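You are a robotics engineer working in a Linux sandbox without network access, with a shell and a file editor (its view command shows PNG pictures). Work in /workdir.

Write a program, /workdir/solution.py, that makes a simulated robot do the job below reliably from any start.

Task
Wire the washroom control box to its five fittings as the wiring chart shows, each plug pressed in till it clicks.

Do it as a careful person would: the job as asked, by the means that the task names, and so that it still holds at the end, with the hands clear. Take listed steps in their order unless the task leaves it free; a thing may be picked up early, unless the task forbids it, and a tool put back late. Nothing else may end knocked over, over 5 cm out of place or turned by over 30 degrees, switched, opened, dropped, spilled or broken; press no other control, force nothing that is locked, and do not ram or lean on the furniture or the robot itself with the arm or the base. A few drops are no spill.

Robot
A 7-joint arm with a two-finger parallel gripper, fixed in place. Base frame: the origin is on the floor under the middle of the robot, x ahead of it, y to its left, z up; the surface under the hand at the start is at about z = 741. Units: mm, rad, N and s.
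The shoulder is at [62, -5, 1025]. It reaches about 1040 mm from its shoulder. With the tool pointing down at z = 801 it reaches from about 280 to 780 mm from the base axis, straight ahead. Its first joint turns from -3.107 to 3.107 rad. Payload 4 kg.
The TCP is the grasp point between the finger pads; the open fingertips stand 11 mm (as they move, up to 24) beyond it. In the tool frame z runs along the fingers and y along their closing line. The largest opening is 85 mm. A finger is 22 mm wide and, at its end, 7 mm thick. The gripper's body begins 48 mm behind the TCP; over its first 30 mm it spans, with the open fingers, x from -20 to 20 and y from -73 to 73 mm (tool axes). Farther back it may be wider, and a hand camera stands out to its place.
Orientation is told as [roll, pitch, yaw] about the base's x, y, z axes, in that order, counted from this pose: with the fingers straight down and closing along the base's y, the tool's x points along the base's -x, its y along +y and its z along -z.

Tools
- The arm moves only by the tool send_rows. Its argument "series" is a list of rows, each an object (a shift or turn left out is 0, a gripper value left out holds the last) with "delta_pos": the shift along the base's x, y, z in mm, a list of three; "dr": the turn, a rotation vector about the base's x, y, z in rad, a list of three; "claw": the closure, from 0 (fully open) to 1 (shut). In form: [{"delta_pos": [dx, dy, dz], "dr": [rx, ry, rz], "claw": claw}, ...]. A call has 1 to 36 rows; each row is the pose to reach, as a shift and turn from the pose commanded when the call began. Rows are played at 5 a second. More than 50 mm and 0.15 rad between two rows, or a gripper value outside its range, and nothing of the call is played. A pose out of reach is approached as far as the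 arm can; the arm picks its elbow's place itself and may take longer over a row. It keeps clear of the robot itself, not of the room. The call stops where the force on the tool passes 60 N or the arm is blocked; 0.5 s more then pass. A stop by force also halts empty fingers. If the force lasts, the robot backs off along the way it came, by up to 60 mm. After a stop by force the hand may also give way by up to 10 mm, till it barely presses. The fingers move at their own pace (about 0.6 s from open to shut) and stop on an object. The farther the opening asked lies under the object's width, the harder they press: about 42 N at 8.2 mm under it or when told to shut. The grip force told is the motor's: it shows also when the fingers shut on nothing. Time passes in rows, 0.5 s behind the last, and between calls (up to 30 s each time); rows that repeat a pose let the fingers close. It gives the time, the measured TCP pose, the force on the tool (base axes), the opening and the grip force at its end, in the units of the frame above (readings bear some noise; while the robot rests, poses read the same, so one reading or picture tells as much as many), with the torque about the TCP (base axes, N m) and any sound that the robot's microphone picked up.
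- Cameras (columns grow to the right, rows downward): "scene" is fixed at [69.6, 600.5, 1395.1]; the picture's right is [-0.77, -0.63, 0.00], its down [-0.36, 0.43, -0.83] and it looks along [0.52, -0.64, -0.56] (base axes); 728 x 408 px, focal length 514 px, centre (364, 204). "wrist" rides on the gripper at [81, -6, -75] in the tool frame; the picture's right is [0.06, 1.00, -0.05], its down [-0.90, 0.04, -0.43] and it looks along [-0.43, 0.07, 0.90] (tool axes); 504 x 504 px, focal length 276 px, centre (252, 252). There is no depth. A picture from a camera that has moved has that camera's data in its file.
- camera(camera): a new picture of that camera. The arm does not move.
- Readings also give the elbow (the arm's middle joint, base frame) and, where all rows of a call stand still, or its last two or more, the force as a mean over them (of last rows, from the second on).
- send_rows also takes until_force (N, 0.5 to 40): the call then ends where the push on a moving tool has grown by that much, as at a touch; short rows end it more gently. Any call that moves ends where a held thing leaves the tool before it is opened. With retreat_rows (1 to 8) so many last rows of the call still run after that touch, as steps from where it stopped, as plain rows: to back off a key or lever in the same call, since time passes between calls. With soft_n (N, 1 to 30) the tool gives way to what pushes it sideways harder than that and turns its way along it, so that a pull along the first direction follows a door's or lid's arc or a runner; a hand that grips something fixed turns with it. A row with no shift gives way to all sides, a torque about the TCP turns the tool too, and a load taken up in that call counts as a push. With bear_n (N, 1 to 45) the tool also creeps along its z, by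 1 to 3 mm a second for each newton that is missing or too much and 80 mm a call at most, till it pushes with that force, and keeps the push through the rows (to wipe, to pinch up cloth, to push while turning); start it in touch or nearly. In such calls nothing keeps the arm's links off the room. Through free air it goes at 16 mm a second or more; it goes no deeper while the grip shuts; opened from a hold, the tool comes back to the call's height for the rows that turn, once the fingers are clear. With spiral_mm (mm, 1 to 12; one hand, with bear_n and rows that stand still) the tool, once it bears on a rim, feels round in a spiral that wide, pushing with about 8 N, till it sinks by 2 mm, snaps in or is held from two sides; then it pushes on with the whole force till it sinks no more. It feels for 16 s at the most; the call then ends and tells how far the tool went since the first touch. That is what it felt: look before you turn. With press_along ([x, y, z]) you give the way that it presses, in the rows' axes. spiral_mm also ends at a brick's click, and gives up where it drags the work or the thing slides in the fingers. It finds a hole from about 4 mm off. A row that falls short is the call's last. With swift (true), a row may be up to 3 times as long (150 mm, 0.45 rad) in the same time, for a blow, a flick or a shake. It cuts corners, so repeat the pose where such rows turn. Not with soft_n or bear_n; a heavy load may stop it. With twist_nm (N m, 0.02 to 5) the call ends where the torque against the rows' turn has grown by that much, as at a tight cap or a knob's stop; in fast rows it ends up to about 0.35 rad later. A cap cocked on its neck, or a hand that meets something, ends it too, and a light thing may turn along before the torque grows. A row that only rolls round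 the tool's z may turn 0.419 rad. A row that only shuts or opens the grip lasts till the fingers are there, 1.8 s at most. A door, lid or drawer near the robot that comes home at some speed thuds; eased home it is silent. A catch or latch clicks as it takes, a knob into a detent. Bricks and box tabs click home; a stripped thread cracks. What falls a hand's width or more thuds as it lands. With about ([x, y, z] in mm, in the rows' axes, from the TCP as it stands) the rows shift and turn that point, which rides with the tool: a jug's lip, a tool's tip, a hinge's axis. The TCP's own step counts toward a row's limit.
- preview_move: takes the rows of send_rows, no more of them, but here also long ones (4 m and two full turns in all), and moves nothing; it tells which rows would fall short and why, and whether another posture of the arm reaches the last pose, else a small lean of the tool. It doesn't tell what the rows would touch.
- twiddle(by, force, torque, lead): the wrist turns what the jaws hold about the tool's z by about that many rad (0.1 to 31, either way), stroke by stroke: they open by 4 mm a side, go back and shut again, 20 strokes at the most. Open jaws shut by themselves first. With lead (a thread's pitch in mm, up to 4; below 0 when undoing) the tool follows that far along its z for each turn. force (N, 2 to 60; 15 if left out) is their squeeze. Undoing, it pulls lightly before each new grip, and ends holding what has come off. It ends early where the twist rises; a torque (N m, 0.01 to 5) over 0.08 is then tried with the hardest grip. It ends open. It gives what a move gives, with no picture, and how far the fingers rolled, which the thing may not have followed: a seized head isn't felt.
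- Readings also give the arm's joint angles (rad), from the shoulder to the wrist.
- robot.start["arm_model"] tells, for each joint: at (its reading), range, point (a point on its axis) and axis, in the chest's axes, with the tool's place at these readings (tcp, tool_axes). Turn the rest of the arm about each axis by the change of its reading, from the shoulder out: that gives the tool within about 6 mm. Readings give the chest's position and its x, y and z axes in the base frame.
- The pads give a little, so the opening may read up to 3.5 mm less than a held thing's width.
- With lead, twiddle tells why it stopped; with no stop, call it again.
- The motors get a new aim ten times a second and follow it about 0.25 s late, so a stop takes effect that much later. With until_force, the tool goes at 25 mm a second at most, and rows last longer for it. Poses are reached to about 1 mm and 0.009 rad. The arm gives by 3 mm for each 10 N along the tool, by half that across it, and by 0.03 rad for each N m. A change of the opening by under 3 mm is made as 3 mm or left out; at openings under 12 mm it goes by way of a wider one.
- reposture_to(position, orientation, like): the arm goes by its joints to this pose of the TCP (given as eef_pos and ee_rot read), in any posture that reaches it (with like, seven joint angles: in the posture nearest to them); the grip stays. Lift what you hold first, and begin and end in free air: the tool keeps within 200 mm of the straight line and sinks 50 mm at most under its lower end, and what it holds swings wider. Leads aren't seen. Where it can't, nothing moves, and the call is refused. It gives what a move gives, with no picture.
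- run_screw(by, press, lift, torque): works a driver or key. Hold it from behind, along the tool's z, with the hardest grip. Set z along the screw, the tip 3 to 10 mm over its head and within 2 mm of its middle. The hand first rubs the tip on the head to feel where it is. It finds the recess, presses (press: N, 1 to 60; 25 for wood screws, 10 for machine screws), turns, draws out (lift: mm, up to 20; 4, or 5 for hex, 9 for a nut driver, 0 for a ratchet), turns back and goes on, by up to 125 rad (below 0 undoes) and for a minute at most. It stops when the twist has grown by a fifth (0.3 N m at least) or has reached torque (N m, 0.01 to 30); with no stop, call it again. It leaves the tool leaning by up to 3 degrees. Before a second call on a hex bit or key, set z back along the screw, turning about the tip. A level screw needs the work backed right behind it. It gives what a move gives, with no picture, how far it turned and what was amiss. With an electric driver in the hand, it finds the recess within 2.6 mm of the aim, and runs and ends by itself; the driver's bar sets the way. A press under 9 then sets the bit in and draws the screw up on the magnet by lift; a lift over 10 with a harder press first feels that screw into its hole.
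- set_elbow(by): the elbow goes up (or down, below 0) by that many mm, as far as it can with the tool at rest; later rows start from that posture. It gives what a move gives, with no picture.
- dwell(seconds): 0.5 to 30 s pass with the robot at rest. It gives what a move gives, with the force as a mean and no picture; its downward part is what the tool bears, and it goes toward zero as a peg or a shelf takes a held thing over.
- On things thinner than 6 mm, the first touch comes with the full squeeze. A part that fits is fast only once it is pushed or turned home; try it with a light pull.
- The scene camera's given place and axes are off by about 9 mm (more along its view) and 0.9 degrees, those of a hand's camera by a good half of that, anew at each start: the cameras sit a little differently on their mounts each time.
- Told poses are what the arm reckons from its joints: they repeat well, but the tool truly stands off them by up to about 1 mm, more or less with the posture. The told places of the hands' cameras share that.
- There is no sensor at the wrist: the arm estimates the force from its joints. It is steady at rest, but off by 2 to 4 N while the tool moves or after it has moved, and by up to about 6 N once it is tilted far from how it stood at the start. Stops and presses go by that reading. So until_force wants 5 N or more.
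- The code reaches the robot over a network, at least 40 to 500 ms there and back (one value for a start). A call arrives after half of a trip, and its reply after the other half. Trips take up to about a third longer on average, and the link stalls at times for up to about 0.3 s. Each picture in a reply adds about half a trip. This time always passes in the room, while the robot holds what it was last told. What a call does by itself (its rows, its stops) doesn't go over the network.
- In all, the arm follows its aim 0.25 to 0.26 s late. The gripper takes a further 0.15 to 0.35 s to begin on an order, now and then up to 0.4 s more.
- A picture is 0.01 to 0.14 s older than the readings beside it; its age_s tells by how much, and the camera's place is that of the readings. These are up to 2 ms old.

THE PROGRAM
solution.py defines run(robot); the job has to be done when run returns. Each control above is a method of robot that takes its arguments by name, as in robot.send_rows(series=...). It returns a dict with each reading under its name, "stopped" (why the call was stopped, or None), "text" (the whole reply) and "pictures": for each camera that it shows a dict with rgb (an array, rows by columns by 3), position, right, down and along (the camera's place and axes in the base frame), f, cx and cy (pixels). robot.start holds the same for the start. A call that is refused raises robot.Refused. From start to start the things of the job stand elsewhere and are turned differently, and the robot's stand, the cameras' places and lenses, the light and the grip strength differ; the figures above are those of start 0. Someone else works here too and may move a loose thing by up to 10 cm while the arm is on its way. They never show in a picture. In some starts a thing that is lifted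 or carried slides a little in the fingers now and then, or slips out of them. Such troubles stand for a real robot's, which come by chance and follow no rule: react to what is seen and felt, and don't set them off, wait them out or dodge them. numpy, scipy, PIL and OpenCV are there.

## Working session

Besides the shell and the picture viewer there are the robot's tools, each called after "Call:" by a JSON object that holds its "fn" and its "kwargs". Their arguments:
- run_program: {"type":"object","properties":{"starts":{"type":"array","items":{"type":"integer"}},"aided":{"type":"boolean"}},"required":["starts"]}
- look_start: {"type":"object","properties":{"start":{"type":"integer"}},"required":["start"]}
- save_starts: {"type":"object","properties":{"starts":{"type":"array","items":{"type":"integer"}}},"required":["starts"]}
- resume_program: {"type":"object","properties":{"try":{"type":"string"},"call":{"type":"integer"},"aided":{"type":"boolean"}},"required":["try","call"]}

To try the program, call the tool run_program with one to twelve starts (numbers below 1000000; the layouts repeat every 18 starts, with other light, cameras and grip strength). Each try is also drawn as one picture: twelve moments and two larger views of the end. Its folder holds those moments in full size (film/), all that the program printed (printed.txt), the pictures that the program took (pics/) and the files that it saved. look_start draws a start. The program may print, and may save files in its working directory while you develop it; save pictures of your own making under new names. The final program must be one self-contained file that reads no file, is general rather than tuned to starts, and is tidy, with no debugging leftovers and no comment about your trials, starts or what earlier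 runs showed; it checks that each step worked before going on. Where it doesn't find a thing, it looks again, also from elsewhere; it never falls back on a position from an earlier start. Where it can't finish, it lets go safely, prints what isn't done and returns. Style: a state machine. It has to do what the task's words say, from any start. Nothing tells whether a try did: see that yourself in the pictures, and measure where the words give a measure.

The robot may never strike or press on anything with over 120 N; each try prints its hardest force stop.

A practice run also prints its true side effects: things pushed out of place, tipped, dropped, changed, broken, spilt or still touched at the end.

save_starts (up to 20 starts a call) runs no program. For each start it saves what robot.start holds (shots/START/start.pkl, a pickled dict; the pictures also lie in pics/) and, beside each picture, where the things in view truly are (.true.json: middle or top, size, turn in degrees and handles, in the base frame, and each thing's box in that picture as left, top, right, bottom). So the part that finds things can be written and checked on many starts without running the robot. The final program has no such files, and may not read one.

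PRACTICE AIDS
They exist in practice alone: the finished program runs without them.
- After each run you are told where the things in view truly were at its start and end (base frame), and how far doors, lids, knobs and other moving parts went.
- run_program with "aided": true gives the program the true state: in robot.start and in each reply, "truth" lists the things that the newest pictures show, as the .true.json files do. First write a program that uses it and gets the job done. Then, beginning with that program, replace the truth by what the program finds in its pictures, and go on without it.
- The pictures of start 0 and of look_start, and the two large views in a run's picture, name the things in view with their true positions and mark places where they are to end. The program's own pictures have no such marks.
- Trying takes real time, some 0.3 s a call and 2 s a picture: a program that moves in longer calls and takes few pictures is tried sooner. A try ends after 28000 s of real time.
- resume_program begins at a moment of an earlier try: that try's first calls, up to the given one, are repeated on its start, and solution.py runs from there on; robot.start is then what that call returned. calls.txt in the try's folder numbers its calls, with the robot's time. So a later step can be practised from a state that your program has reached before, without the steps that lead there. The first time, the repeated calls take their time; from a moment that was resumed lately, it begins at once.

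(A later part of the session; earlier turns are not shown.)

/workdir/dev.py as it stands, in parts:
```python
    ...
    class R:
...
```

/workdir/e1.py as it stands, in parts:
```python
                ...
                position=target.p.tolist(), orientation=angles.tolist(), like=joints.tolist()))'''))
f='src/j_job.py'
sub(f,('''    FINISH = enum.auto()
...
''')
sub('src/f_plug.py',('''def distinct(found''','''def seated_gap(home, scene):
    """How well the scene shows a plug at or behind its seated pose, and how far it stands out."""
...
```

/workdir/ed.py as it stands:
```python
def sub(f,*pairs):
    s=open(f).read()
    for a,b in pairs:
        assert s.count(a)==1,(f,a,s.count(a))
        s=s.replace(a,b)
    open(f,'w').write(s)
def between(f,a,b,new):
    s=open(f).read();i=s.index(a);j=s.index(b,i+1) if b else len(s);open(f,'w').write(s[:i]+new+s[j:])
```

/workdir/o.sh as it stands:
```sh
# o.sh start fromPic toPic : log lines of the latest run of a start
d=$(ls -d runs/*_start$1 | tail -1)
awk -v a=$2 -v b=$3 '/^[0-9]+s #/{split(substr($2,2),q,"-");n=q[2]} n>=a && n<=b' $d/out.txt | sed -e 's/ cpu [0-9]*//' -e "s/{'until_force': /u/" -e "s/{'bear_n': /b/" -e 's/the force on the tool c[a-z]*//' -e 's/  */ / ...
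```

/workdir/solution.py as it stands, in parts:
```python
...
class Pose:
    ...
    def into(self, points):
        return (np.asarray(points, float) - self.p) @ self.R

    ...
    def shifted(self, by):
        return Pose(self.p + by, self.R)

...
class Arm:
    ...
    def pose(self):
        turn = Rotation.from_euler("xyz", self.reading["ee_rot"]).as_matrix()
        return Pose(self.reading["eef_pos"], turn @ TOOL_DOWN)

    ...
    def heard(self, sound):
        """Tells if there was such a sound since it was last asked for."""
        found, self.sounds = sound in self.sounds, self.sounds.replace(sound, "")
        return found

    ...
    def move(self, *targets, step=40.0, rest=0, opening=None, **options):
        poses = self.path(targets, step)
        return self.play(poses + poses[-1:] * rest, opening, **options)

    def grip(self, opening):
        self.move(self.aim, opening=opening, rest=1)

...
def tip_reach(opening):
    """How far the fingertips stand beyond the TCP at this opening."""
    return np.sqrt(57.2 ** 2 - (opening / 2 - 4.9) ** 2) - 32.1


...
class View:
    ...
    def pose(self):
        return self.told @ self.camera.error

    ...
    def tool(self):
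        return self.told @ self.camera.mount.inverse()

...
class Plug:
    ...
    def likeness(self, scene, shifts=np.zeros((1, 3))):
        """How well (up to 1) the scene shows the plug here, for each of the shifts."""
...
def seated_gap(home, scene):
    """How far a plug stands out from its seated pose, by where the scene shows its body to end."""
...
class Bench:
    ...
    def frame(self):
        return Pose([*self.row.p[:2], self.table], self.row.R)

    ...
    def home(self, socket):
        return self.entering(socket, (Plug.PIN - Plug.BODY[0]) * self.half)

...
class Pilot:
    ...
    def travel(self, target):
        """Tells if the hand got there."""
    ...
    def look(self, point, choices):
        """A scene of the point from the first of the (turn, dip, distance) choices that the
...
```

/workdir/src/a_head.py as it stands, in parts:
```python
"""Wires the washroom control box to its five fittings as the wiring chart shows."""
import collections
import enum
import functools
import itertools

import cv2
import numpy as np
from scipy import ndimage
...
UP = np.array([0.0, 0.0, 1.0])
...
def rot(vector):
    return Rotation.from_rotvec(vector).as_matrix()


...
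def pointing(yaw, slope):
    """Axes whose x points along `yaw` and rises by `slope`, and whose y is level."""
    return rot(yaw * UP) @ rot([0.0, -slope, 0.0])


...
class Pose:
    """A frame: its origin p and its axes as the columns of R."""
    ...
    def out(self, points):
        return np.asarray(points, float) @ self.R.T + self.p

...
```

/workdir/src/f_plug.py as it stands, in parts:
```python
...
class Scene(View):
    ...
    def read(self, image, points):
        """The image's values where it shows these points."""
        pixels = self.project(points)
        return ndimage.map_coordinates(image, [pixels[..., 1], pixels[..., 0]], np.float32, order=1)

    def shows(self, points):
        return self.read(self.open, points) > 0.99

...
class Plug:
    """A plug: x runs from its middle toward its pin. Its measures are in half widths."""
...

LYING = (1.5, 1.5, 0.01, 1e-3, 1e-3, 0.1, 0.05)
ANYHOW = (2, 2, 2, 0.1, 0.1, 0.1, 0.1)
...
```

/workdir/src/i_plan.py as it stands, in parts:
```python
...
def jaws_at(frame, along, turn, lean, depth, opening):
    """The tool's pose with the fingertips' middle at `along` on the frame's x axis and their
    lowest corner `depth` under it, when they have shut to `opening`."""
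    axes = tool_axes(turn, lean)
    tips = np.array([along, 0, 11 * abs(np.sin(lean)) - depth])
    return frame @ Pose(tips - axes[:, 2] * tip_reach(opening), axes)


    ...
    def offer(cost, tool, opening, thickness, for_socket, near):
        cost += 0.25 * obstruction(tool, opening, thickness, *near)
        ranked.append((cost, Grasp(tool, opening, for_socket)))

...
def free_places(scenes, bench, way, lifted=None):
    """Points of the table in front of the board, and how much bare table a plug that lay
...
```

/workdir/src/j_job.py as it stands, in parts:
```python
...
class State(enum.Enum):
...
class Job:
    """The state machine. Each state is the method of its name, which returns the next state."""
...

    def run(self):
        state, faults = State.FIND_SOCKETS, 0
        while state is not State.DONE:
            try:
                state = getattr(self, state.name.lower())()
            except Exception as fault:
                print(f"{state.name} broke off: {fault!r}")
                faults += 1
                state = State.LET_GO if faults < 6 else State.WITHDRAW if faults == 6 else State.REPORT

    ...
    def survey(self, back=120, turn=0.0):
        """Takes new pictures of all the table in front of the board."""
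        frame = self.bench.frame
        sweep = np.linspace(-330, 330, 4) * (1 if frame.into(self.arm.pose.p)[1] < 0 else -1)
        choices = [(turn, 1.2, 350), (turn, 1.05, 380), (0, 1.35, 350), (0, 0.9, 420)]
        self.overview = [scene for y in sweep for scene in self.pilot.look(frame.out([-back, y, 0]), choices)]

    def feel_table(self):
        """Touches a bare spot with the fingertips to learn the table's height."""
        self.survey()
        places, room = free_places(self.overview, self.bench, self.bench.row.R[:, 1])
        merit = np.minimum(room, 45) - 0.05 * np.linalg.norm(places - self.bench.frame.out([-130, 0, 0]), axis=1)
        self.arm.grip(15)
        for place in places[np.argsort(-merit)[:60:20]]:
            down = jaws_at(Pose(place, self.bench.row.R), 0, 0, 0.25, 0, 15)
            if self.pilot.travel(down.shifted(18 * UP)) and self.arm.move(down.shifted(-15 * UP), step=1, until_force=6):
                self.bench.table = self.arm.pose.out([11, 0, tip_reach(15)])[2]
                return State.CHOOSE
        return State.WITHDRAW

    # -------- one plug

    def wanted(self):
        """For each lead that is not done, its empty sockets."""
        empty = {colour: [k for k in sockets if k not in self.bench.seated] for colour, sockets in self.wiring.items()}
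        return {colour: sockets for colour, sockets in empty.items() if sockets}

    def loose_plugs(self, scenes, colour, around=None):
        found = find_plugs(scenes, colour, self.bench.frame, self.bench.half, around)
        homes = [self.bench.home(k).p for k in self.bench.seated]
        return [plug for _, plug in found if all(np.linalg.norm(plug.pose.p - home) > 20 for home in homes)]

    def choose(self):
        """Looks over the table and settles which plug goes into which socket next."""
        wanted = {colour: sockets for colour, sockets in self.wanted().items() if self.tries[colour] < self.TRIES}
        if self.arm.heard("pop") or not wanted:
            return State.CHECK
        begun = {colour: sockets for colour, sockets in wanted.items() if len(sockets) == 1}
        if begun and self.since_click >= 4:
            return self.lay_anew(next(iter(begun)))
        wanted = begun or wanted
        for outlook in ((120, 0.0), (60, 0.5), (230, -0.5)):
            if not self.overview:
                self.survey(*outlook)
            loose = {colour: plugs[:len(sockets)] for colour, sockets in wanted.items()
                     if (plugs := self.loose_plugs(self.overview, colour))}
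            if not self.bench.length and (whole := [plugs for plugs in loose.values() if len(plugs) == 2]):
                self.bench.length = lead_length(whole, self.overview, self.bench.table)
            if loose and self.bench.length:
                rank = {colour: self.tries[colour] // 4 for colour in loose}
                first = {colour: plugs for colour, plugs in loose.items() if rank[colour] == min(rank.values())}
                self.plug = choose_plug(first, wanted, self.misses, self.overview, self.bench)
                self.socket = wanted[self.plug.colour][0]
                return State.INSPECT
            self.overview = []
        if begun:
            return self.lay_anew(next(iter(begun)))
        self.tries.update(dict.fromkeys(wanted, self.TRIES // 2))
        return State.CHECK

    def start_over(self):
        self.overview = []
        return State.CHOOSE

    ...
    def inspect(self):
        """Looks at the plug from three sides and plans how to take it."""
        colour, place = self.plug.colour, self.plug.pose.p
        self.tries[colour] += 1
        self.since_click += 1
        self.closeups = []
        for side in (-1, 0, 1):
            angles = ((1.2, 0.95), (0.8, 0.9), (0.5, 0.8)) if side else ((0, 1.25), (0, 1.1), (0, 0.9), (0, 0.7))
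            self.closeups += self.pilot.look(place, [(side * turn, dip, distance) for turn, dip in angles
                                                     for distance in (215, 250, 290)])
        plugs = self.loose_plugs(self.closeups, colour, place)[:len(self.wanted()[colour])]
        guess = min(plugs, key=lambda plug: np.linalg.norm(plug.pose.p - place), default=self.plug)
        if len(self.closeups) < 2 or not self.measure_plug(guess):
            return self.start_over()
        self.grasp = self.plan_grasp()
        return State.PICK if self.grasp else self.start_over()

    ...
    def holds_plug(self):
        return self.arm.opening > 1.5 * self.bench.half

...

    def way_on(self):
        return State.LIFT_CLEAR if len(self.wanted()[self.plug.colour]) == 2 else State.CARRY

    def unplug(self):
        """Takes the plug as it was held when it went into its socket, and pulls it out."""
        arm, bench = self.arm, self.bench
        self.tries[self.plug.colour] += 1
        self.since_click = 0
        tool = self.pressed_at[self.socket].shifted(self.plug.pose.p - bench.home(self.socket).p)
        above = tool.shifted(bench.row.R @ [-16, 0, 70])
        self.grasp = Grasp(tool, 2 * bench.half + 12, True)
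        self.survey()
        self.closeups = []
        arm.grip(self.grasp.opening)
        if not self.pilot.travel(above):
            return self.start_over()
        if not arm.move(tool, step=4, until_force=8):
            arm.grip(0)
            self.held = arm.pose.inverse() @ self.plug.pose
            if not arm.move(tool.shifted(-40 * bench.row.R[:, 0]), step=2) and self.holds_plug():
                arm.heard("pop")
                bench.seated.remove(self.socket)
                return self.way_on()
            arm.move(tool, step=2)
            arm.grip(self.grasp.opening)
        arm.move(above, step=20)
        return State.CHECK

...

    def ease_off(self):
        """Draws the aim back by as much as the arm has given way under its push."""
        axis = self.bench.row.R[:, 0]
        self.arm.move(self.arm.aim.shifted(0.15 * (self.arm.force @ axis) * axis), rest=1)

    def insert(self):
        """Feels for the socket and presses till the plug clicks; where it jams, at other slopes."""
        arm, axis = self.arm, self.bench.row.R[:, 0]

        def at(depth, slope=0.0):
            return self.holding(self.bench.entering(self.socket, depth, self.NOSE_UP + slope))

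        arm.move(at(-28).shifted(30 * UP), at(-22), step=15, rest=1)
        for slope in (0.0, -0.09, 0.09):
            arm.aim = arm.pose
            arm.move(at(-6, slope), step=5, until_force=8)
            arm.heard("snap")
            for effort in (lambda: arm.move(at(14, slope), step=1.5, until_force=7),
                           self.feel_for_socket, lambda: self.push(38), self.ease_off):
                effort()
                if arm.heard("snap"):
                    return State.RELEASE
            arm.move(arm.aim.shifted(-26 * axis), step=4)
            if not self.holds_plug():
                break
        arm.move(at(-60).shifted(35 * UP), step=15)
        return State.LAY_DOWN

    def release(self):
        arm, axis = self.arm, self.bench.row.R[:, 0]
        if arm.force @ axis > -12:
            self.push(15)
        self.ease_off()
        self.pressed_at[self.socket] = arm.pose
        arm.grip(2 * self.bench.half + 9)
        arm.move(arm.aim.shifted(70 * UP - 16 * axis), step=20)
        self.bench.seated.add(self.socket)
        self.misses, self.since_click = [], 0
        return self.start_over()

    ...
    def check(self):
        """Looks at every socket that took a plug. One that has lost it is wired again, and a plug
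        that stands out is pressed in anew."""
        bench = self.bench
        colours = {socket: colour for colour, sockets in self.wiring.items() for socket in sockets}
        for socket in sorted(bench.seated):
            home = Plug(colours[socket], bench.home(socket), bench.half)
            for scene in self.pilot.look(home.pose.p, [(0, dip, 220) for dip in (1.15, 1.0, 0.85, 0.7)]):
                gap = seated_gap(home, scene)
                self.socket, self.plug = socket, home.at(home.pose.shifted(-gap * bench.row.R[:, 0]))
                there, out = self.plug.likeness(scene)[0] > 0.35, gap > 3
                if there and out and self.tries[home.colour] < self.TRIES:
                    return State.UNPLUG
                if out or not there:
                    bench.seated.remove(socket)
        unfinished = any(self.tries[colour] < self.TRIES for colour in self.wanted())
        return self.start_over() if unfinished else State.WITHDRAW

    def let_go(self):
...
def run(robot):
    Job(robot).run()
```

Call:
{"fn": "run_program", "kwargs": {"starts": [37,39,40,49,50], "aided": true}}

```text
start 37: the program ran to its end; ended at 2513 s after 971 calls; force stops 0; side effects: none; picture: runs/022_start37/film.png
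truly, at the start (base frame, mm): red lead middle [461.0, 127.0, 748.0]; red plug middle [558.0, 193.0, 752.0], turned -79.0 degrees; red plug middle [577.0, 116.0, 752.0], turned -47.0 degrees; green lead middle [484.0, -177.0, 747.0]; green plug middle [594.0, -208.0, 752.0], turned -115.0 degrees; green plug middle [560.0, -271.0, 752.0], turned -109.0 degrees; black lead middle [557.0, 96.0, 747.0]; black plug middle [680.0, 104.0, 752.0], turned -99.0 degrees; black plug middle [655.0, 83.0, 752.0], turned -85.0 degrees; blue lead middle [503.0, 369.0, 747.0]; blue plug middle [566.0, 439.0, 752.0], turned -79.0 degrees; blue plug middle [661.0, 327.0, 752.0], turned -105.0 degrees; yellow lead middle [489.0, -177.0, 752.0]; yellow plug middle [561.0, -85.0, 752.0], turned -55.0 degrees; yellow plug middle [625.0, -159.0, 752.0], turned -66.0 degrees
truly, at the end (base frame, mm): red lead middle [620.0, 245.0, 776.0]; red plug middle [728.0, 379.0, 790.0], turned -95.0 degrees; red plug middle [702.0, 94.0, 790.0], turned -96.0 degrees; green lead middle [585.0, 131.0, 762.0]; green plug middle [690.0, 63.0, 756.0], turned 74.0 degrees; green plug middle [710.0, 181.0, 790.0], turned -95.0 degrees; black lead middle [608.0, 152.0, 769.0]; black plug middle [696.0, 26.0, 789.0], turned -171.0 degrees; black plug middle [719.0, 280.0, 790.0], turned -94.0 degrees; blue lead middle [577.0, -102.0, 766.0]; blue plug middle [693.0, -9.0, 790.0], turned -95.0 degrees; blue plug middle [673.0, -231.0, 790.0], turned -95.0 degrees; yellow lead middle [577.0, -92.0, 763.0]; yellow plug middle [690.0, -42.0, 789.0], turned -95.0 degrees; yellow plug middle [682.0, -129.0, 790.0], turned -95.0 degrees
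CARRY broke off: ValueError('injected')
Not done: 1 of the green lead's plugs could not be plugged in.

start 39: the program ran to its end; ended at 1908 s after 664 calls; force stops 0; side effects: none; picture: runs/022_start39/film.png
truly, at the start (base frame, mm): red lead middle [518.0, 277.0, 741.0]; red plug middle [653.0, 309.0, 745.0], turned -90.0 degrees; red plug middle [614.0, 234.0, 745.0], turned -93.0 degrees; green lead middle [512.0, -206.0, 740.0]; green plug middle [612.0, -142.0, 745.0], turned -80.0 degrees; green plug middle [627.0, -198.0, 745.0], turned -63.0 degrees; black lead middle [556.0, 113.0, 741.0]; black plug middle [588.0, 300.0, 749.0], turned 7.0 degrees; black plug middle [681.0, -20.0, 745.0], turned -124.0 degrees; blue lead middle [457.0, 385.0, 741.0]; blue plug middle [534.0, 512.0, 745.0], turned -48.0 degrees; blue plug middle [553.0, 404.0, 745.0], turned -49.0 degrees; yellow lead middle [531.0, -41.0, 740.0]; yellow plug middle [641.0, -18.0, 745.0], turned -99.0 degrees; yellow plug middle [651.0, -74.0, 745.0], turned -81.0 degrees
truly, at the end (base frame, mm): red lead middle [583.0, 301.0, 760.0]; red plug middle [669.0, 441.0, 785.0], turned -85.0 degrees; red plug middle [691.0, 163.0, 785.0], turned 94.0 degrees; green lead middle [577.0, 179.0, 762.0]; green plug middle [694.0, 125.0, 785.0], turned 95.0 degrees; green plug middle [685.0, 243.0, 785.0], turned 95.0 degrees; black lead middle [588.0, 212.0, 756.0]; black plug middle [677.0, 341.0, 785.0], turned -84.0 degrees; black plug middle [697.0, 88.0, 785.0], turned -86.0 degrees; blue lead middle [601.0, -72.0, 758.0]; blue plug middle [699.0, 50.0, 786.0], turned -85.0 degrees; blue plug middle [716.0, -170.0, 786.0], turned -86.0 degrees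; yellow lead middle [600.0, -48.0, 758.0]; yellow plug middle [703.0, 13.0, 786.0], turned -86.0 degrees; yellow plug middle [708.0, -67.0, 785.0], turned -85.0 degrees
CARRY broke off: ValueError('injected')

start 40: the program ran to its end; ended at 1987 s after 725 calls; force stops 0; side effects: none; picture: runs/022_start40/film.png
truly, at the start (base frame, mm): red lead middle [473.0, 191.0, 740.0]; red plug middle [610.0, 216.0, 743.0], turned -101.0 degrees; red plug middle [563.0, 119.0, 743.0], turned -122.0 degrees; green lead middle [477.0, -288.0, 738.0]; green plug middle [613.0, -288.0, 743.0], turned -100.0 degrees; green plug middle [557.0, -374.0, 743.0], turned -121.0 degrees; black lead middle [516.0, -9.0, 741.0]; black plug middle [658.0, 8.0, 743.0], turned -90.0 degrees; black plug middle [594.0, -65.0, 744.0], turned -107.0 degrees; blue lead middle [517.0, 279.0, 738.0]; blue plug middle [597.0, 367.0, 743.0], turned -88.0 degrees; blue plug middle [654.0, 264.0, 743.0], turned -83.0 degrees; yellow lead middle [447.0, -114.0, 739.0]; yellow plug middle [553.0, -119.0, 744.0], turned -128.0 degrees; yellow plug middle [539.0, -229.0, 743.0], turned -126.0 degrees
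truly, at the end (base frame, mm): red lead middle [611.0, 152.0, 756.0]; red plug middle [714.0, 293.0, 784.0], turned -93.0 degrees; red plug middle [698.0, 11.0, 783.0], turned -93.0 degrees; green lead middle [588.0, 43.0, 755.0]; green plug middle [703.0, 94.0, 783.0], turned -93.0 degrees; green plug middle [696.0, -25.0, 783.0], turned -93.0 degrees; black lead middle [605.0, 71.0, 753.0]; black plug middle [708.0, 193.0, 783.0], turned -93.0 degrees; black plug middle [694.0, -62.0, 783.0], turned -93.0 degrees; blue lead middle [587.0, -198.0, 769.0]; blue plug middle [679.0, -319.0, 783.0], turned -93.0 degrees; blue plug middle [692.0, -98.0, 783.0], turned -93.0 degrees; yellow lead middle [579.0, -186.0, 761.0]; yellow plug middle [689.0, -135.0, 783.0], turned -93.0 degrees; yellow plug middle [685.0, -216.0, 783.0], turned -48.0 degrees
CARRY broke off: ValueError('injected')

start 49: the program ran to its end; ended at 1636 s after 676 calls; force stops 0; side effects: none; picture: runs/022_start49/film.png
truly, at the start (base frame, mm): red lead middle [519.0, 281.0, 751.0]; red plug middle [637.0, 244.0, 751.0], turned -123.0 degrees; red plug middle [603.0, 190.0, 751.0], turned -123.0 degrees; green lead middle [517.0, -238.0, 746.0]; green plug middle [633.0, -165.0, 751.0], turned -77.0 degrees; green plug middle [627.0, -271.0, 751.0], turned -89.0 degrees; black lead middle [481.0, 18.0, 748.0]; black plug middle [573.0, 96.0, 751.0], turned -43.0 degrees; black plug middle [599.0, 25.0, 752.0], turned -76.0 degrees; blue lead middle [430.0, 316.0, 746.0]; blue plug middle [527.0, 386.0, 751.0], turned -70.0 degrees; blue plug middle [549.0, 326.0, 751.0], turned -70.0 degrees; yellow lead middle [509.0, -52.0, 746.0]; yellow plug middle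 [645.0, -30.0, 751.0], turned -97.0 degrees; yellow plug middle [604.0, -106.0, 751.0], turned -98.0 degrees
truly, at the end (base frame, mm): red lead middle [594.0, 257.0, 767.0]; red plug middle [698.0, 396.0, 793.0], turned -91.0 degrees; red plug middle [691.0, 117.0, 792.0], turned -92.0 degrees; green lead middle [581.0, 127.0, 781.0]; green plug middle [690.0, 79.0, 792.0], turned 89.0 degrees; green plug middle [693.0, 197.0, 793.0], turned -91.0 degrees; black lead middle [592.0, 172.0, 762.0]; black plug middle [695.0, 296.0, 792.0], turned -90.0 degrees; black plug middle [689.0, 41.0, 792.0], turned -92.0 degrees; blue lead middle [578.0, -99.0, 765.0]; blue plug middle [688.0, 3.0, 792.0], turned -91.0 degrees; blue plug middle [683.0, -217.0, 792.0], turned -91.0 degrees; yellow lead middle [593.0, -85.0, 768.0]; yellow plug middle [685.0, -114.0, 792.0], turned -91.0 degrees; yellow plug middle [687.0, -35.0, 792.0], turned -91.0 degrees
CARRY broke off: ValueError('injected')

start 50: the program ran to its end; ended at 1836 s after 671 calls; force stops 0; side effects: none; picture: runs/022_start50/film.png
truly, at the start (base frame, mm): red lead middle [452.0, 188.0, 749.0]; red plug middle [481.0, 155.0, 754.0], turned -172.0 degrees; red plug middle [574.0, 145.0, 751.0], turned -127.0 degrees; green lead middle [444.0, -261.0, 748.0]; green plug middle [538.0, -217.0, 751.0], turned -63.0 degrees; green plug middle [562.0, -244.0, 751.0], turned -71.0 degrees; black lead middle [482.0, -50.0, 746.0]; black plug middle [614.0, -14.0, 751.0], turned -89.0 degrees; black plug middle [569.0, -70.0, 751.0], turned -50.0 degrees; blue lead middle [474.0, 305.0, 747.0]; blue plug middle [577.0, 316.0, 751.0], turned -115.0 degrees; blue plug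 middle [591.0, 233.0, 751.0], turned -108.0 degrees; yellow lead middle [492.0, -219.0, 746.0]; yellow plug middle [617.0, -151.0, 751.0], turned -69.0 degrees; yellow plug middle [593.0, -280.0, 751.0], turned -118.0 degrees
truly, at the end (base frame, mm): red lead middle [572.0, 172.0, 763.0]; red plug middle [663.0, 318.0, 790.0], turned -85.0 degrees; red plug middle [670.0, 36.0, 790.0], turned -89.0 degrees; green lead middle [560.0, 60.0, 763.0]; green plug middle [668.0, 120.0, 790.0], turned -88.0 degrees; green plug middle [671.0, 0.0, 790.0], turned -89.0 degrees; black lead middle [569.0, 89.0, 762.0]; black plug middle [666.0, 219.0, 790.0], turned -88.0 degrees; black plug middle [672.0, -36.0, 790.0], turned -89.0 degrees; blue lead middle [581.0, -188.0, 777.0]; blue plug middle [673.0, -71.0, 790.0], turned 91.0 degrees; blue plug middle [679.0, -294.0, 790.0], turned -89.0 degrees; yellow lead middle [566.0, -164.0, 763.0]; yellow plug middle [674.0, -107.0, 791.0], turned -89.0 degrees; yellow plug middle [676.0, -191.0, 790.0], turned -89.0 degrees
CARRY broke off: ValueError('injected')
```

```bash
cd /workdir && python3 dg.py 022
```

```text
022_start37 2512s  yel7#18:!THUD?hG!THUD?hG bla5#30:Hs+sp+ red3#48:H!THUD?oG yel7#56:LH<sl>spspspJH<sl>s+ yel8#82:s+ red3#91:H!THUD?oG gre4#99:Hsp+ CRASHGs+POP?<half> CHECKu CHECKu CHECKu CHECKu CHECKu CHECKu CHECKu CHECKu CHECKu CHECKu CHECKu CHECK blu6#209:Hs+ blu9#218:s+ red3#227:LHs+ red0#244:s+ CHECK
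022_start39 1908s  bla5#18:xHsp+!tGs+ red3#48:~H CRASHGHsp+ red0#66:s+ gre4#75:~!THUD?hG~H<sl>spspspJ!THUD?hG yel7#100:Hsp+<half>s+ gre4#118:H!THUD?oG blu6#126:H<sl>sp+ blu9#135:s+ gre4#144:Hsp+s+ CHECK
022_start40 1987s  bla5#18:H!THUD?cGHsp+s+ red3#40:H!THUD?oG gre4#48:~Hs+s+ yel7#66:LH<sl>spspspJH!THUD?oGHs+!THUD?cG CRASHGs+ red3#126:Hsp+ red0#135:sp+ blu6#144:Hs+POP?<half> CHECKHTHUD^sp+ blu9#171:~s+ CHECK
022_start49 1636s  bla5#18:H!THUD?oGH!THUD?oG~H<sl>sps+!THUD?cGsp+ red3#56:~Hs+ red0#65:!THUD?cGLs+ gre4#90:H CRASHG yel7#99:Hs+ yel8#108:<sl>s+POP?<half> CHECKsp+ gre4#132:Hsp+s+ blu6#150:Hs+ blu9#159:s+ CHECK
022_start50 1836s  red3#18:~Hsp+s+POP?<half> CHECKLr!s+ bla5#51:H!THUD?oGHsp+!tGs+ gre4#85:!tGHs+~s+ yel7#111:H<sl> CRASHGH<sl>s+ yel8#129:s+ blu6#138:L^^LHsp+ blu9#163:s+ CHECK
```

```bash
cd /workdir && python3 - <<'E'
from ed import *
f='src/j_job.py'
between(f,'    def ease_off(self):','    def insert(','''    def ease_off(self):
        """Draws back till the hand barely presses, each time by as much as the arm gives way."""
        arm, axis = self.arm, self.bench.row.R[:, 0]
        for _ in range(12):
            if arm.force @ axis > -6:
                break
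            arm.move(arm.aim.shifted(0.15 * (arm.force @ axis) * axis), rest=1)
            NOTE('ease', arm.force, self.bench.row.into(arm.pose.p))
        arm.aim = arm.pose

''')
sub(f,("arm.move(arm.aim.shifted(-26 * axis), step=4)","arm.move(arm.aim.shifted(-18 * axis), step=4)"),
('''        arm.grip(2 * self.bench.half + 9)
''','''        arm.grip(2 * self.bench.half + 9)
        NOTE('opened', arm.force, self.bench.row.into(arm.pose.p))
'''),
('''            if not arm.move(tool.shifted(-40 * bench.row.R[:, 0]), step=2) and self.holds_plug():
                arm.heard("pop")
                bench.seated.remove(self.socket)
                return self.way_on()
''','''            gone = not self.holds_plug()
            if not arm.move(tool.shifted(-40 * bench.row.R[:, 0]), step=2) and (gone or self.holds_plug()):
                arm.heard("pop")
                bench.seated.remove(self.socket)
                return State.LET_GO if gone else self.way_on()
'''))
between(f,'            for scene in self.pilot.look(home.pose.p','        unfinished = any','''            scenes = [scene for dips in ((1.15, 1.05, 0.95), (0.8, 0.7)) for scene in
                      self.pilot.look(home.pose.p, [(0, dip, 220) for dip in dips])]
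            if not scenes:
                continue
            gap = seated_gap(home, scenes[0])
            self.socket, self.plug = socket, home.at(home.pose.shifted(-gap * bench.row.R[:, 0]))
            there = np.mean([self.plug.likeness(scene) for scene in scenes]) > 0.3
            if there and gap > 3 and self.tries[home.colour] < self.TRIES:
                return State.UNPLUG
            if gap > 3 or not there:
                bench.seated.remove(socket)
''')
sub(f,("            there = np.mean","            NOTE('check', socket, gap, [round(float(self.plug.likeness(scene)[0]), 2) for scene in scenes])\n            there = np.mean"))
E
cat src/*.py exp8.py dev.py > solution.py && python3 -c "import solution"; sh o.sh 50 45 51 140 | grep -B1 -A2 -E "left the|refused" | cut -c1-140 | head
```

```text
(no output)
```

Call:
{"fn": "run_program", "kwargs": {"starts": [37,48], "aided": true}}

```text
start 37: the program ran to its end; ended at 1958 s after 733 calls; force stops 0; side effects: none; picture: runs/023_start37/film.png
truly, at the start (base frame, mm): red lead middle [461.0, 127.0, 748.0]; red plug middle [558.0, 193.0, 752.0], turned -79.0 degrees; red plug middle [577.0, 116.0, 752.0], turned -47.0 degrees; green lead middle [484.0, -177.0, 747.0]; green plug middle [594.0, -208.0, 752.0], turned -115.0 degrees; green plug middle [560.0, -271.0, 752.0], turned -109.0 degrees; black lead middle [557.0, 96.0, 747.0]; black plug middle [680.0, 104.0, 752.0], turned -99.0 degrees; black plug middle [655.0, 83.0, 752.0], turned -85.0 degrees; blue lead middle [503.0, 369.0, 747.0]; blue plug middle [566.0, 439.0, 752.0], turned -79.0 degrees; blue plug middle [661.0, 327.0, 752.0], turned -105.0 degrees; yellow lead middle [489.0, -177.0, 752.0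]; yellow plug middle [561.0, -85.0, 752.0], turned -55.0 degrees; yellow plug middle [625.0, -159.0, 752.0], turned -66.0 degrees
truly, at the end (base frame, mm): red lead middle [622.0, 248.0, 765.0]; red plug middle [727.0, 379.0, 789.0], turned -95.0 degrees; red plug middle [701.0, 94.0, 791.0], turned -96.0 degrees; green lead middle [592.0, 119.0, 777.0]; green plug middle [699.0, 60.0, 790.0], turned 85.0 degrees; green plug middle [710.0, 181.0, 790.0], turned -95.0 degrees; black lead middle [609.0, 147.0, 765.0]; black plug middle [696.0, 26.0, 790.0], turned 85.0 degrees; black plug middle [719.0, 280.0, 790.0], turned -94.0 degrees; blue lead middle [580.0, -101.0, 763.0]; blue plug middle [693.0, -9.0, 790.0], turned -95.0 degrees; blue plug middle [673.0, -231.0, 790.0], turned -95.0 degrees; yellow lead middle [594.0, -78.0, 766.0]; yellow plug middle [682.0, -128.0, 790.0], turned -96.0 degrees; yellow plug middle [690.0, -43.0, 790.0], turned -95.0 degrees
CARRY broke off: ValueError('injected')

start 48: the program ran to its end; ended at 1823 s after 724 calls; force stops 0; side effects: none; picture: runs/023_start48/film.png
truly, at the start (base frame, mm): red lead middle [538.0, 179.0, 750.0]; red plug middle [642.0, 145.0, 754.0], turned -140.0 degrees; red plug middle [628.0, 94.0, 754.0], turned -114.0 degrees; green lead middle [530.0, -235.0, 753.0]; green plug middle [616.0, -254.0, 754.0], turned -150.0 degrees; green plug middle [616.0, -357.0, 754.0], turned -135.0 degrees; black lead middle [523.0, 22.0, 750.0]; black plug middle [599.0, 73.0, 754.0], turned -84.0 degrees; black plug middle [666.0, 26.0, 754.0], turned -89.0 degrees; blue lead middle [455.0, 378.0, 750.0]; blue plug middle [557.0, 420.0, 754.0], turned -67.0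 degrees; blue plug middle [573.0, 293.0, 754.0], turned -122.0 degrees; yellow lead middle [515.0, -124.0, 750.0]; yellow plug middle [622.0, -57.0, 754.0], turned -84.0 degrees; yellow plug middle [642.0, -186.0, 755.0], turned -86.0 degrees
truly, at the end (base frame, mm): red lead middle [629.0, 230.0, 770.0]; red plug middle [705.0, 68.0, 795.0], turned -97.0 degrees; red plug middle [738.0, 347.0, 795.0], turned 84.0 degrees; green lead middle [622.0, 122.0, 769.0]; green plug middle [701.0, 31.0, 794.0], turned -97.0 degrees; green plug middle [714.0, 149.0, 796.0], turned -96.0 degrees; black lead middle [613.0, 135.0, 765.0]; black plug middle [727.0, 247.0, 795.0], turned -96.0 degrees; black plug middle [697.0, -6.0, 795.0], turned -98.0 degrees; blue lead middle [575.0, -130.0, 766.0]; blue plug middle [692.0, -43.0, 794.0], turned -96.0 degrees; blue plug middle [667.0, -262.0, 795.0], turned -97.0 degrees; yellow lead middle [596.0, -89.0, 771.0]; yellow plug middle [679.0, -160.0, 795.0], turned -97.0 degrees; yellow plug middle [688.0, -80.0, 795.0], turned -97.0 degrees
CARRY broke off: ValueError('injected')
```

```bash
cd /workdir && python3 dg.py 023; grep -A8 -m2 "38}.*snap" runs/023_start48/out.txt | cut -c1-90 | grep -E "ease|opened|38}"; grep -h ": check" runs/023*/out.txt | cut -c14- | tail -20 | tr '\n' ';'
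```

```text
023_start37 1957s  yel7#18:!THUD?hG!THUD?hG bla5#30:Hsp+xLsp+ red3#64:!THUD?hGH<sl>spsps+ red0#81:<sl>s+ yel7#90:Hs+s+POP?<half> CHECKL!THUD? CRASHGs+ gre4#145:Hs+s+ blu6#163:Hs+ blu9#172:s+ CHECK
023_start48 1823s  yel7#18:H!THUD?oG!THUD?hG bla5#30:H!THUD?oG yel7#38:H<sl>s+Ls+ red3#64:!THUD?hGHs+ red0#81:<sl>s+ bla5#90:x~Hs+s+ gre4#116:H CRASHGHs+POP?<half> CHECKHs+~sp+ blu6#166:Hsp+ blu9#175:s+ CHECK
     . rows {'until_force': 38} t 1510.9 F [-32.2   2.3   6.4] open 15.3 snap  [11.7 -0.2 
     : ease [-29.4   3.    3.6] [-19.8   1.9  20.3]
     : ease [-27.4   4.5   1.4] [-20.3   2.1  19.8]
     : ease [-19.5   4.4  -0.1] [-20.5   2.1  19.6]
     : ease [-12.9   4.3  -2.1] [-20.8   2.   19.4]
     : ease [-10.4   3.7  -2.6] [-20.8   1.8  19.6]
     : ease [-6.1  3.1 -4.3] [-20.9   1.8  19.5]
     : ease [-3.2  3.4 -6.1] [-21.    1.8  19.5]
     . rows {'until_force': 38} t 1670.8 F [-31.    7.9   9.3] open 15.3 snap  [ 9.7 -0.2 
     : ease [-27.3   9.9   7.2] [-21.2 -72.9  21.7]
     : ease [-22.9  10.    5.5] [-21.5 -73.   21.5]
     : ease [-16.2   9.7   1.9] [-21.6 -73.   21.2]
     : ease [-9.4  9.2  0.1] [-21.8 -73.1  21.1]
     : ease [-6.4  8.5 -0.9] [-21.9 -73.1  21. ]
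     : ease [-3.8  7.9 -1.9] [-22.  -73.1  20.9]
     : opened [ 1.   1.9 -0.3] [-21.9 -73.1  21.1]
7 0.0 [0.86, 0.93];8 0.0 [0.88, 0.93];9 0.0 [1.0, 1.0];0 0.0 [0.92, 0.92];1 0.0 [0.75, 0.59];2 0.0 [-0.71, -0.74];3 0.0 [0.93, 0.93];5 0.0 [0.97, 1.0];7 0.0 [0.98, 0.98];8 0.0 [0.99, 0.99];0 0.0 [0.92, 0.93];1 0.0 [0.56, 0.59];2 0.0 [1.0, 0.99];3 0.0 [0.92, 0.93];4 0.0 [1.0, 1.0];5 0.0 [0.93, 0.99];6 0.0 [1.0, 1.0];7 0.0 [0.98, 0.98];8 0.0 [0.99, 0.98];9 0.0 [1.0, 1.0];
```

```bash
cd /workdir && cat src/*.py | grep -v "NOTE(" > final.py && awk 'length>110{print FILENAME":"FNR": "$0}' src/*.py | grep -v NOTE | sed 's/src\///; s/:  */: /'; python3 -m pyflakes final.py 2>&1 | head -3; python3 - <<'E'
import re
s=open('final.py').read()
print([n for n in set(re.findall(r'def (\w+)',s)) if len(re.findall(r'\b'+n+r'\b',s))<2 and n.upper() not in s])
E
```

```text
f_plug.py:16: return dict(strengths, black=dark * np.clip(2.2 - 3 * vivid, 0, 1), dark=dark, any=np.maximum(vivid, dark))
i_plan.py:99: offer(5 + 0.05 * abs(along) + 4 * abs(turn) + 0.3 * flip + abs(lean - 0.2), tool, span + 7, width, False, around)
i_plan.py:111: distances = [np.linalg.norm(points - scene.pose.p, axis=-1) + 9999 * ~scene.shows(points) for scene in scenes]
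i_plan.py:128: room = np.min([ndimage.shift(room, step * (way @ frame.R)[:2], order=0) for step in range(-15, 16, 5)], axis=0)
j_job.py:108: merit = np.minimum(room, 45) - 0.05 * np.linalg.norm(places - self.bench.frame.out([-130, 0, 0]), axis=1)
j_job.py:112: if self.pilot.travel(down.shifted(18 * UP)) and self.arm.move(down.shifted(-15 * UP), step=1, until_force=6):
j_job.py:121: empty = {colour: [k for k in sockets if k not in self.bench.seated] for colour, sockets in self.wiring.items()}
j_job.py:131: wanted = {colour: sockets for colour, sockets in self.wanted().items() if self.tries[colour] < self.TRIES}
j_job.py:147: first = {colour: plugs for colour, plugs in loose.items() if rank[colour] == min(rank.values())}
j_job.py:171: axes = pointing(plug.yaw, plug.slope * (abs(plug.slope) > 0.03)) @ rot([plug.roll * (abs(plug.roll) > 0.12), 0, 0])
j_job.py:207: angles = ((1.2, 0.95), (0.8, 0.9), (0.5, 0.8)) if side else ((0, 1.25), (0, 1.1), (0, 0.9), (0, 0.7))
j_job.py:501: print(f"Not done: the {'chart' if self.bench else 'sockets'} could not be made out, so nothing is wired.")
python3.13: No module named pyflakes
['__matmul__']
```

```bash
cd /workdir && python3 - <<'E'
from ed import *
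sub('src/a_head.py',('''"""Wires the washroom control box to its five fittings as the wiring chart shows."""
''','''"""Wires the washroom control box to its five fittings as the wiring chart shows.

The wrist camera finds the sockets, and the chart is read by matching its fields to their labels.
Then, lead by lead: one plug is picked up, the lead is lifted out from among the others and laid
down in the open, and each plug in turn is pressed in till it is heard to click. At the end every
socket is looked at. The state machine is the class Job. Units are mm, rad and N.
"""
'''))
sub('src/f_plug.py',('''    return dict(strengths, black=dark * np.clip(2.2 - 3 * vivid, 0, 1), dark=dark, any=np.maximum(vivid, dark))''','''    black = dark * np.clip(2.2 - 3 * vivid, 0, 1)
    return dict(strengths, black=black, dark=dark, any=np.maximum(vivid, dark))'''),
('LYING = (','# Spreads for Plug.fitted: for a plug known to lie flat, and for one that may lie in any way.\nLYING = ('))
sub('src/i_plan.py',('''            offer(5 + 0.05 * abs(along) + 4 * abs(turn) + 0.3 * flip + abs(lean - 0.2), tool, span + 7, width, False, around)''','''            cost = 5 + 0.05 * abs(along) + 4 * abs(turn) + 0.3 * flip + abs(lean - 0.2)
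            offer(cost, tool, span + 7, width, False, around)'''),
('+ 9999 * ~scene.shows(points) for scene in scenes]','+ 9999 * ~scene.shows(points)\n                 for scene in scenes]'),
('''    room = np.min([ndimage.shift(room, step * (way @ frame.R)[:2], order=0) for step in range(-15, 16, 5)], axis=0)''','''    shifts = np.outer(range(-15, 16, 5), (way @ frame.R)[:2])
    room = np.min([ndimage.shift(room, shift, order=0) for shift in shifts], axis=0)'''))
f='src/j_job.py'
between(f,'    def feel_table(self):','    def loose_plugs(','''    def feel_table(self):
        """Touches a bare spot with the fingertips, till two touches agree on the table's height."""
        arm, bench = self.arm, self.bench
        self.survey()
        places, room = free_places(self.overview, bench, bench.row.R[:, 1])
        merit = np.minimum(room, 45) - 0.05 * np.linalg.norm(places - bench.frame.out([-130, 0, 0]), axis=1)
        arm.grip(15)
        for place in places[np.argsort(-merit)[:60:20]]:
            down, heights = jaws_at(Pose(place, bench.row.R), 0, 0, 0.25, 0, 15), []
            if not self.pilot.travel(down.shifted(18 * UP)):
                continue
            while len(heights) < 5 and arm.move(down.shifted(-15 * UP), step=1, until_force=6):
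                heights.append(arm.pose.out([11, 0, tip_reach(15)])[2])
                arm.move(arm.aim.shifted(4 * UP))
                if len(heights) > 1 and np.ptp(heights[-2:]) < 1:
                    bench.table = heights[-2]
                    return State.CHOOSE
        return State.WITHDRAW

    # -------- one plug

    def wanted(self):
        """For each lead that is not done, its empty sockets."""
        return {colour: empty for colour, sockets in self.wiring.items()
                if (empty := [k for k in sockets if k not in self.bench.seated])}

    def hopeful(self):
        """The same for those leads only that have tries left."""
        return {colour: empty for colour, empty in self.wanted().items() if self.tries[colour] < self.TRIES}

''')
sub(f,('wanted = {colour: sockets for colour, sockets in self.wanted().items() if self.tries[colour] < self.TRIES}','wanted = self.hopeful()'),
('''                rank = {colour: self.tries[colour] // 4 for colour in loose}
                first = {colour: plugs for colour, plugs in loose.items() if rank[colour] == min(rank.values())}
''','''                least = min(self.tries[colour] // 4 for colour in loose)
                first = {colour: loose[colour] for colour in loose if self.tries[colour] // 4 == least}
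'''),
('''        axes = pointing(plug.yaw, plug.slope * (abs(plug.slope) > 0.03)) @ rot([plug.roll * (abs(plug.roll) > 0.12), 0, 0])
''','''        slope, roll = plug.slope * (abs(plug.slope) > 0.03), plug.roll * (abs(plug.roll) > 0.12)
        axes = pointing(plug.yaw, slope) @ rot([roll, 0, 0])
'''),
('''        for side in (-1, 0, 1):
            angles = ((1.2, 0.95), (0.8, 0.9), (0.5, 0.8)) if side else ((0, 1.25), (0, 1.1), (0, 0.9), (0, 0.7))
''','''        aslant, above = ((1.2, 0.95), (0.8, 0.9), (0.5, 0.8)), ((0, 1.25), (0, 1.1), (0, 0.9), (0, 0.7))
        for side, angles in ((-1, aslant), (0, above), (1, aslant)):
'''),
('''        unfinished = any(self.tries[colour] < self.TRIES for colour in self.wanted())
        return self.start_over() if unfinished else State.WITHDRAW
''','''        return self.start_over() if self.hopeful() else State.WITHDRAW
'''),
('''            print(f"Not done: the {'chart' if self.bench else 'sockets'} could not be made out, so nothing is wired.")
''','''            missing = "chart" if self.bench else "sockets"
            print(f"Not done: the {missing} could not be made out, so nothing is wired.")
'''),
('''    def release(self):
''','''    def release(self):
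        """Presses the clicked plug fully home, lets go and draws the fingers out upward."""
'''),
('''    def way_on(self):
''','''    def way_on(self):
        """With a lead's first plug in the hand, the lead is lifted clear before it is plugged in."""
'''),
('''    def run(self):
''','''    def run(self):
        """Runs the states. After a fault the hand lets go and takes stock; after several, it gives up."""
'''))
E
cat > build.sh <<'E'
cat src/*.py | grep -v "NOTE(" | python3 -c "
import re,sys
s=re.sub(r'\n+(# -{60,})',r'\n\n\n\1',sys.stdin.read());sys.stdout.write(s.rstrip()+'\n')" > solution.py
E
sh build.sh && python3 -c "import solution" && awk 'length>110' solution.py; wc -l solution.py; grep -n -i -E "open\(|truth|trial|debug|NOTE|pickle" solution.py
```

```text
1645 solution.py
```

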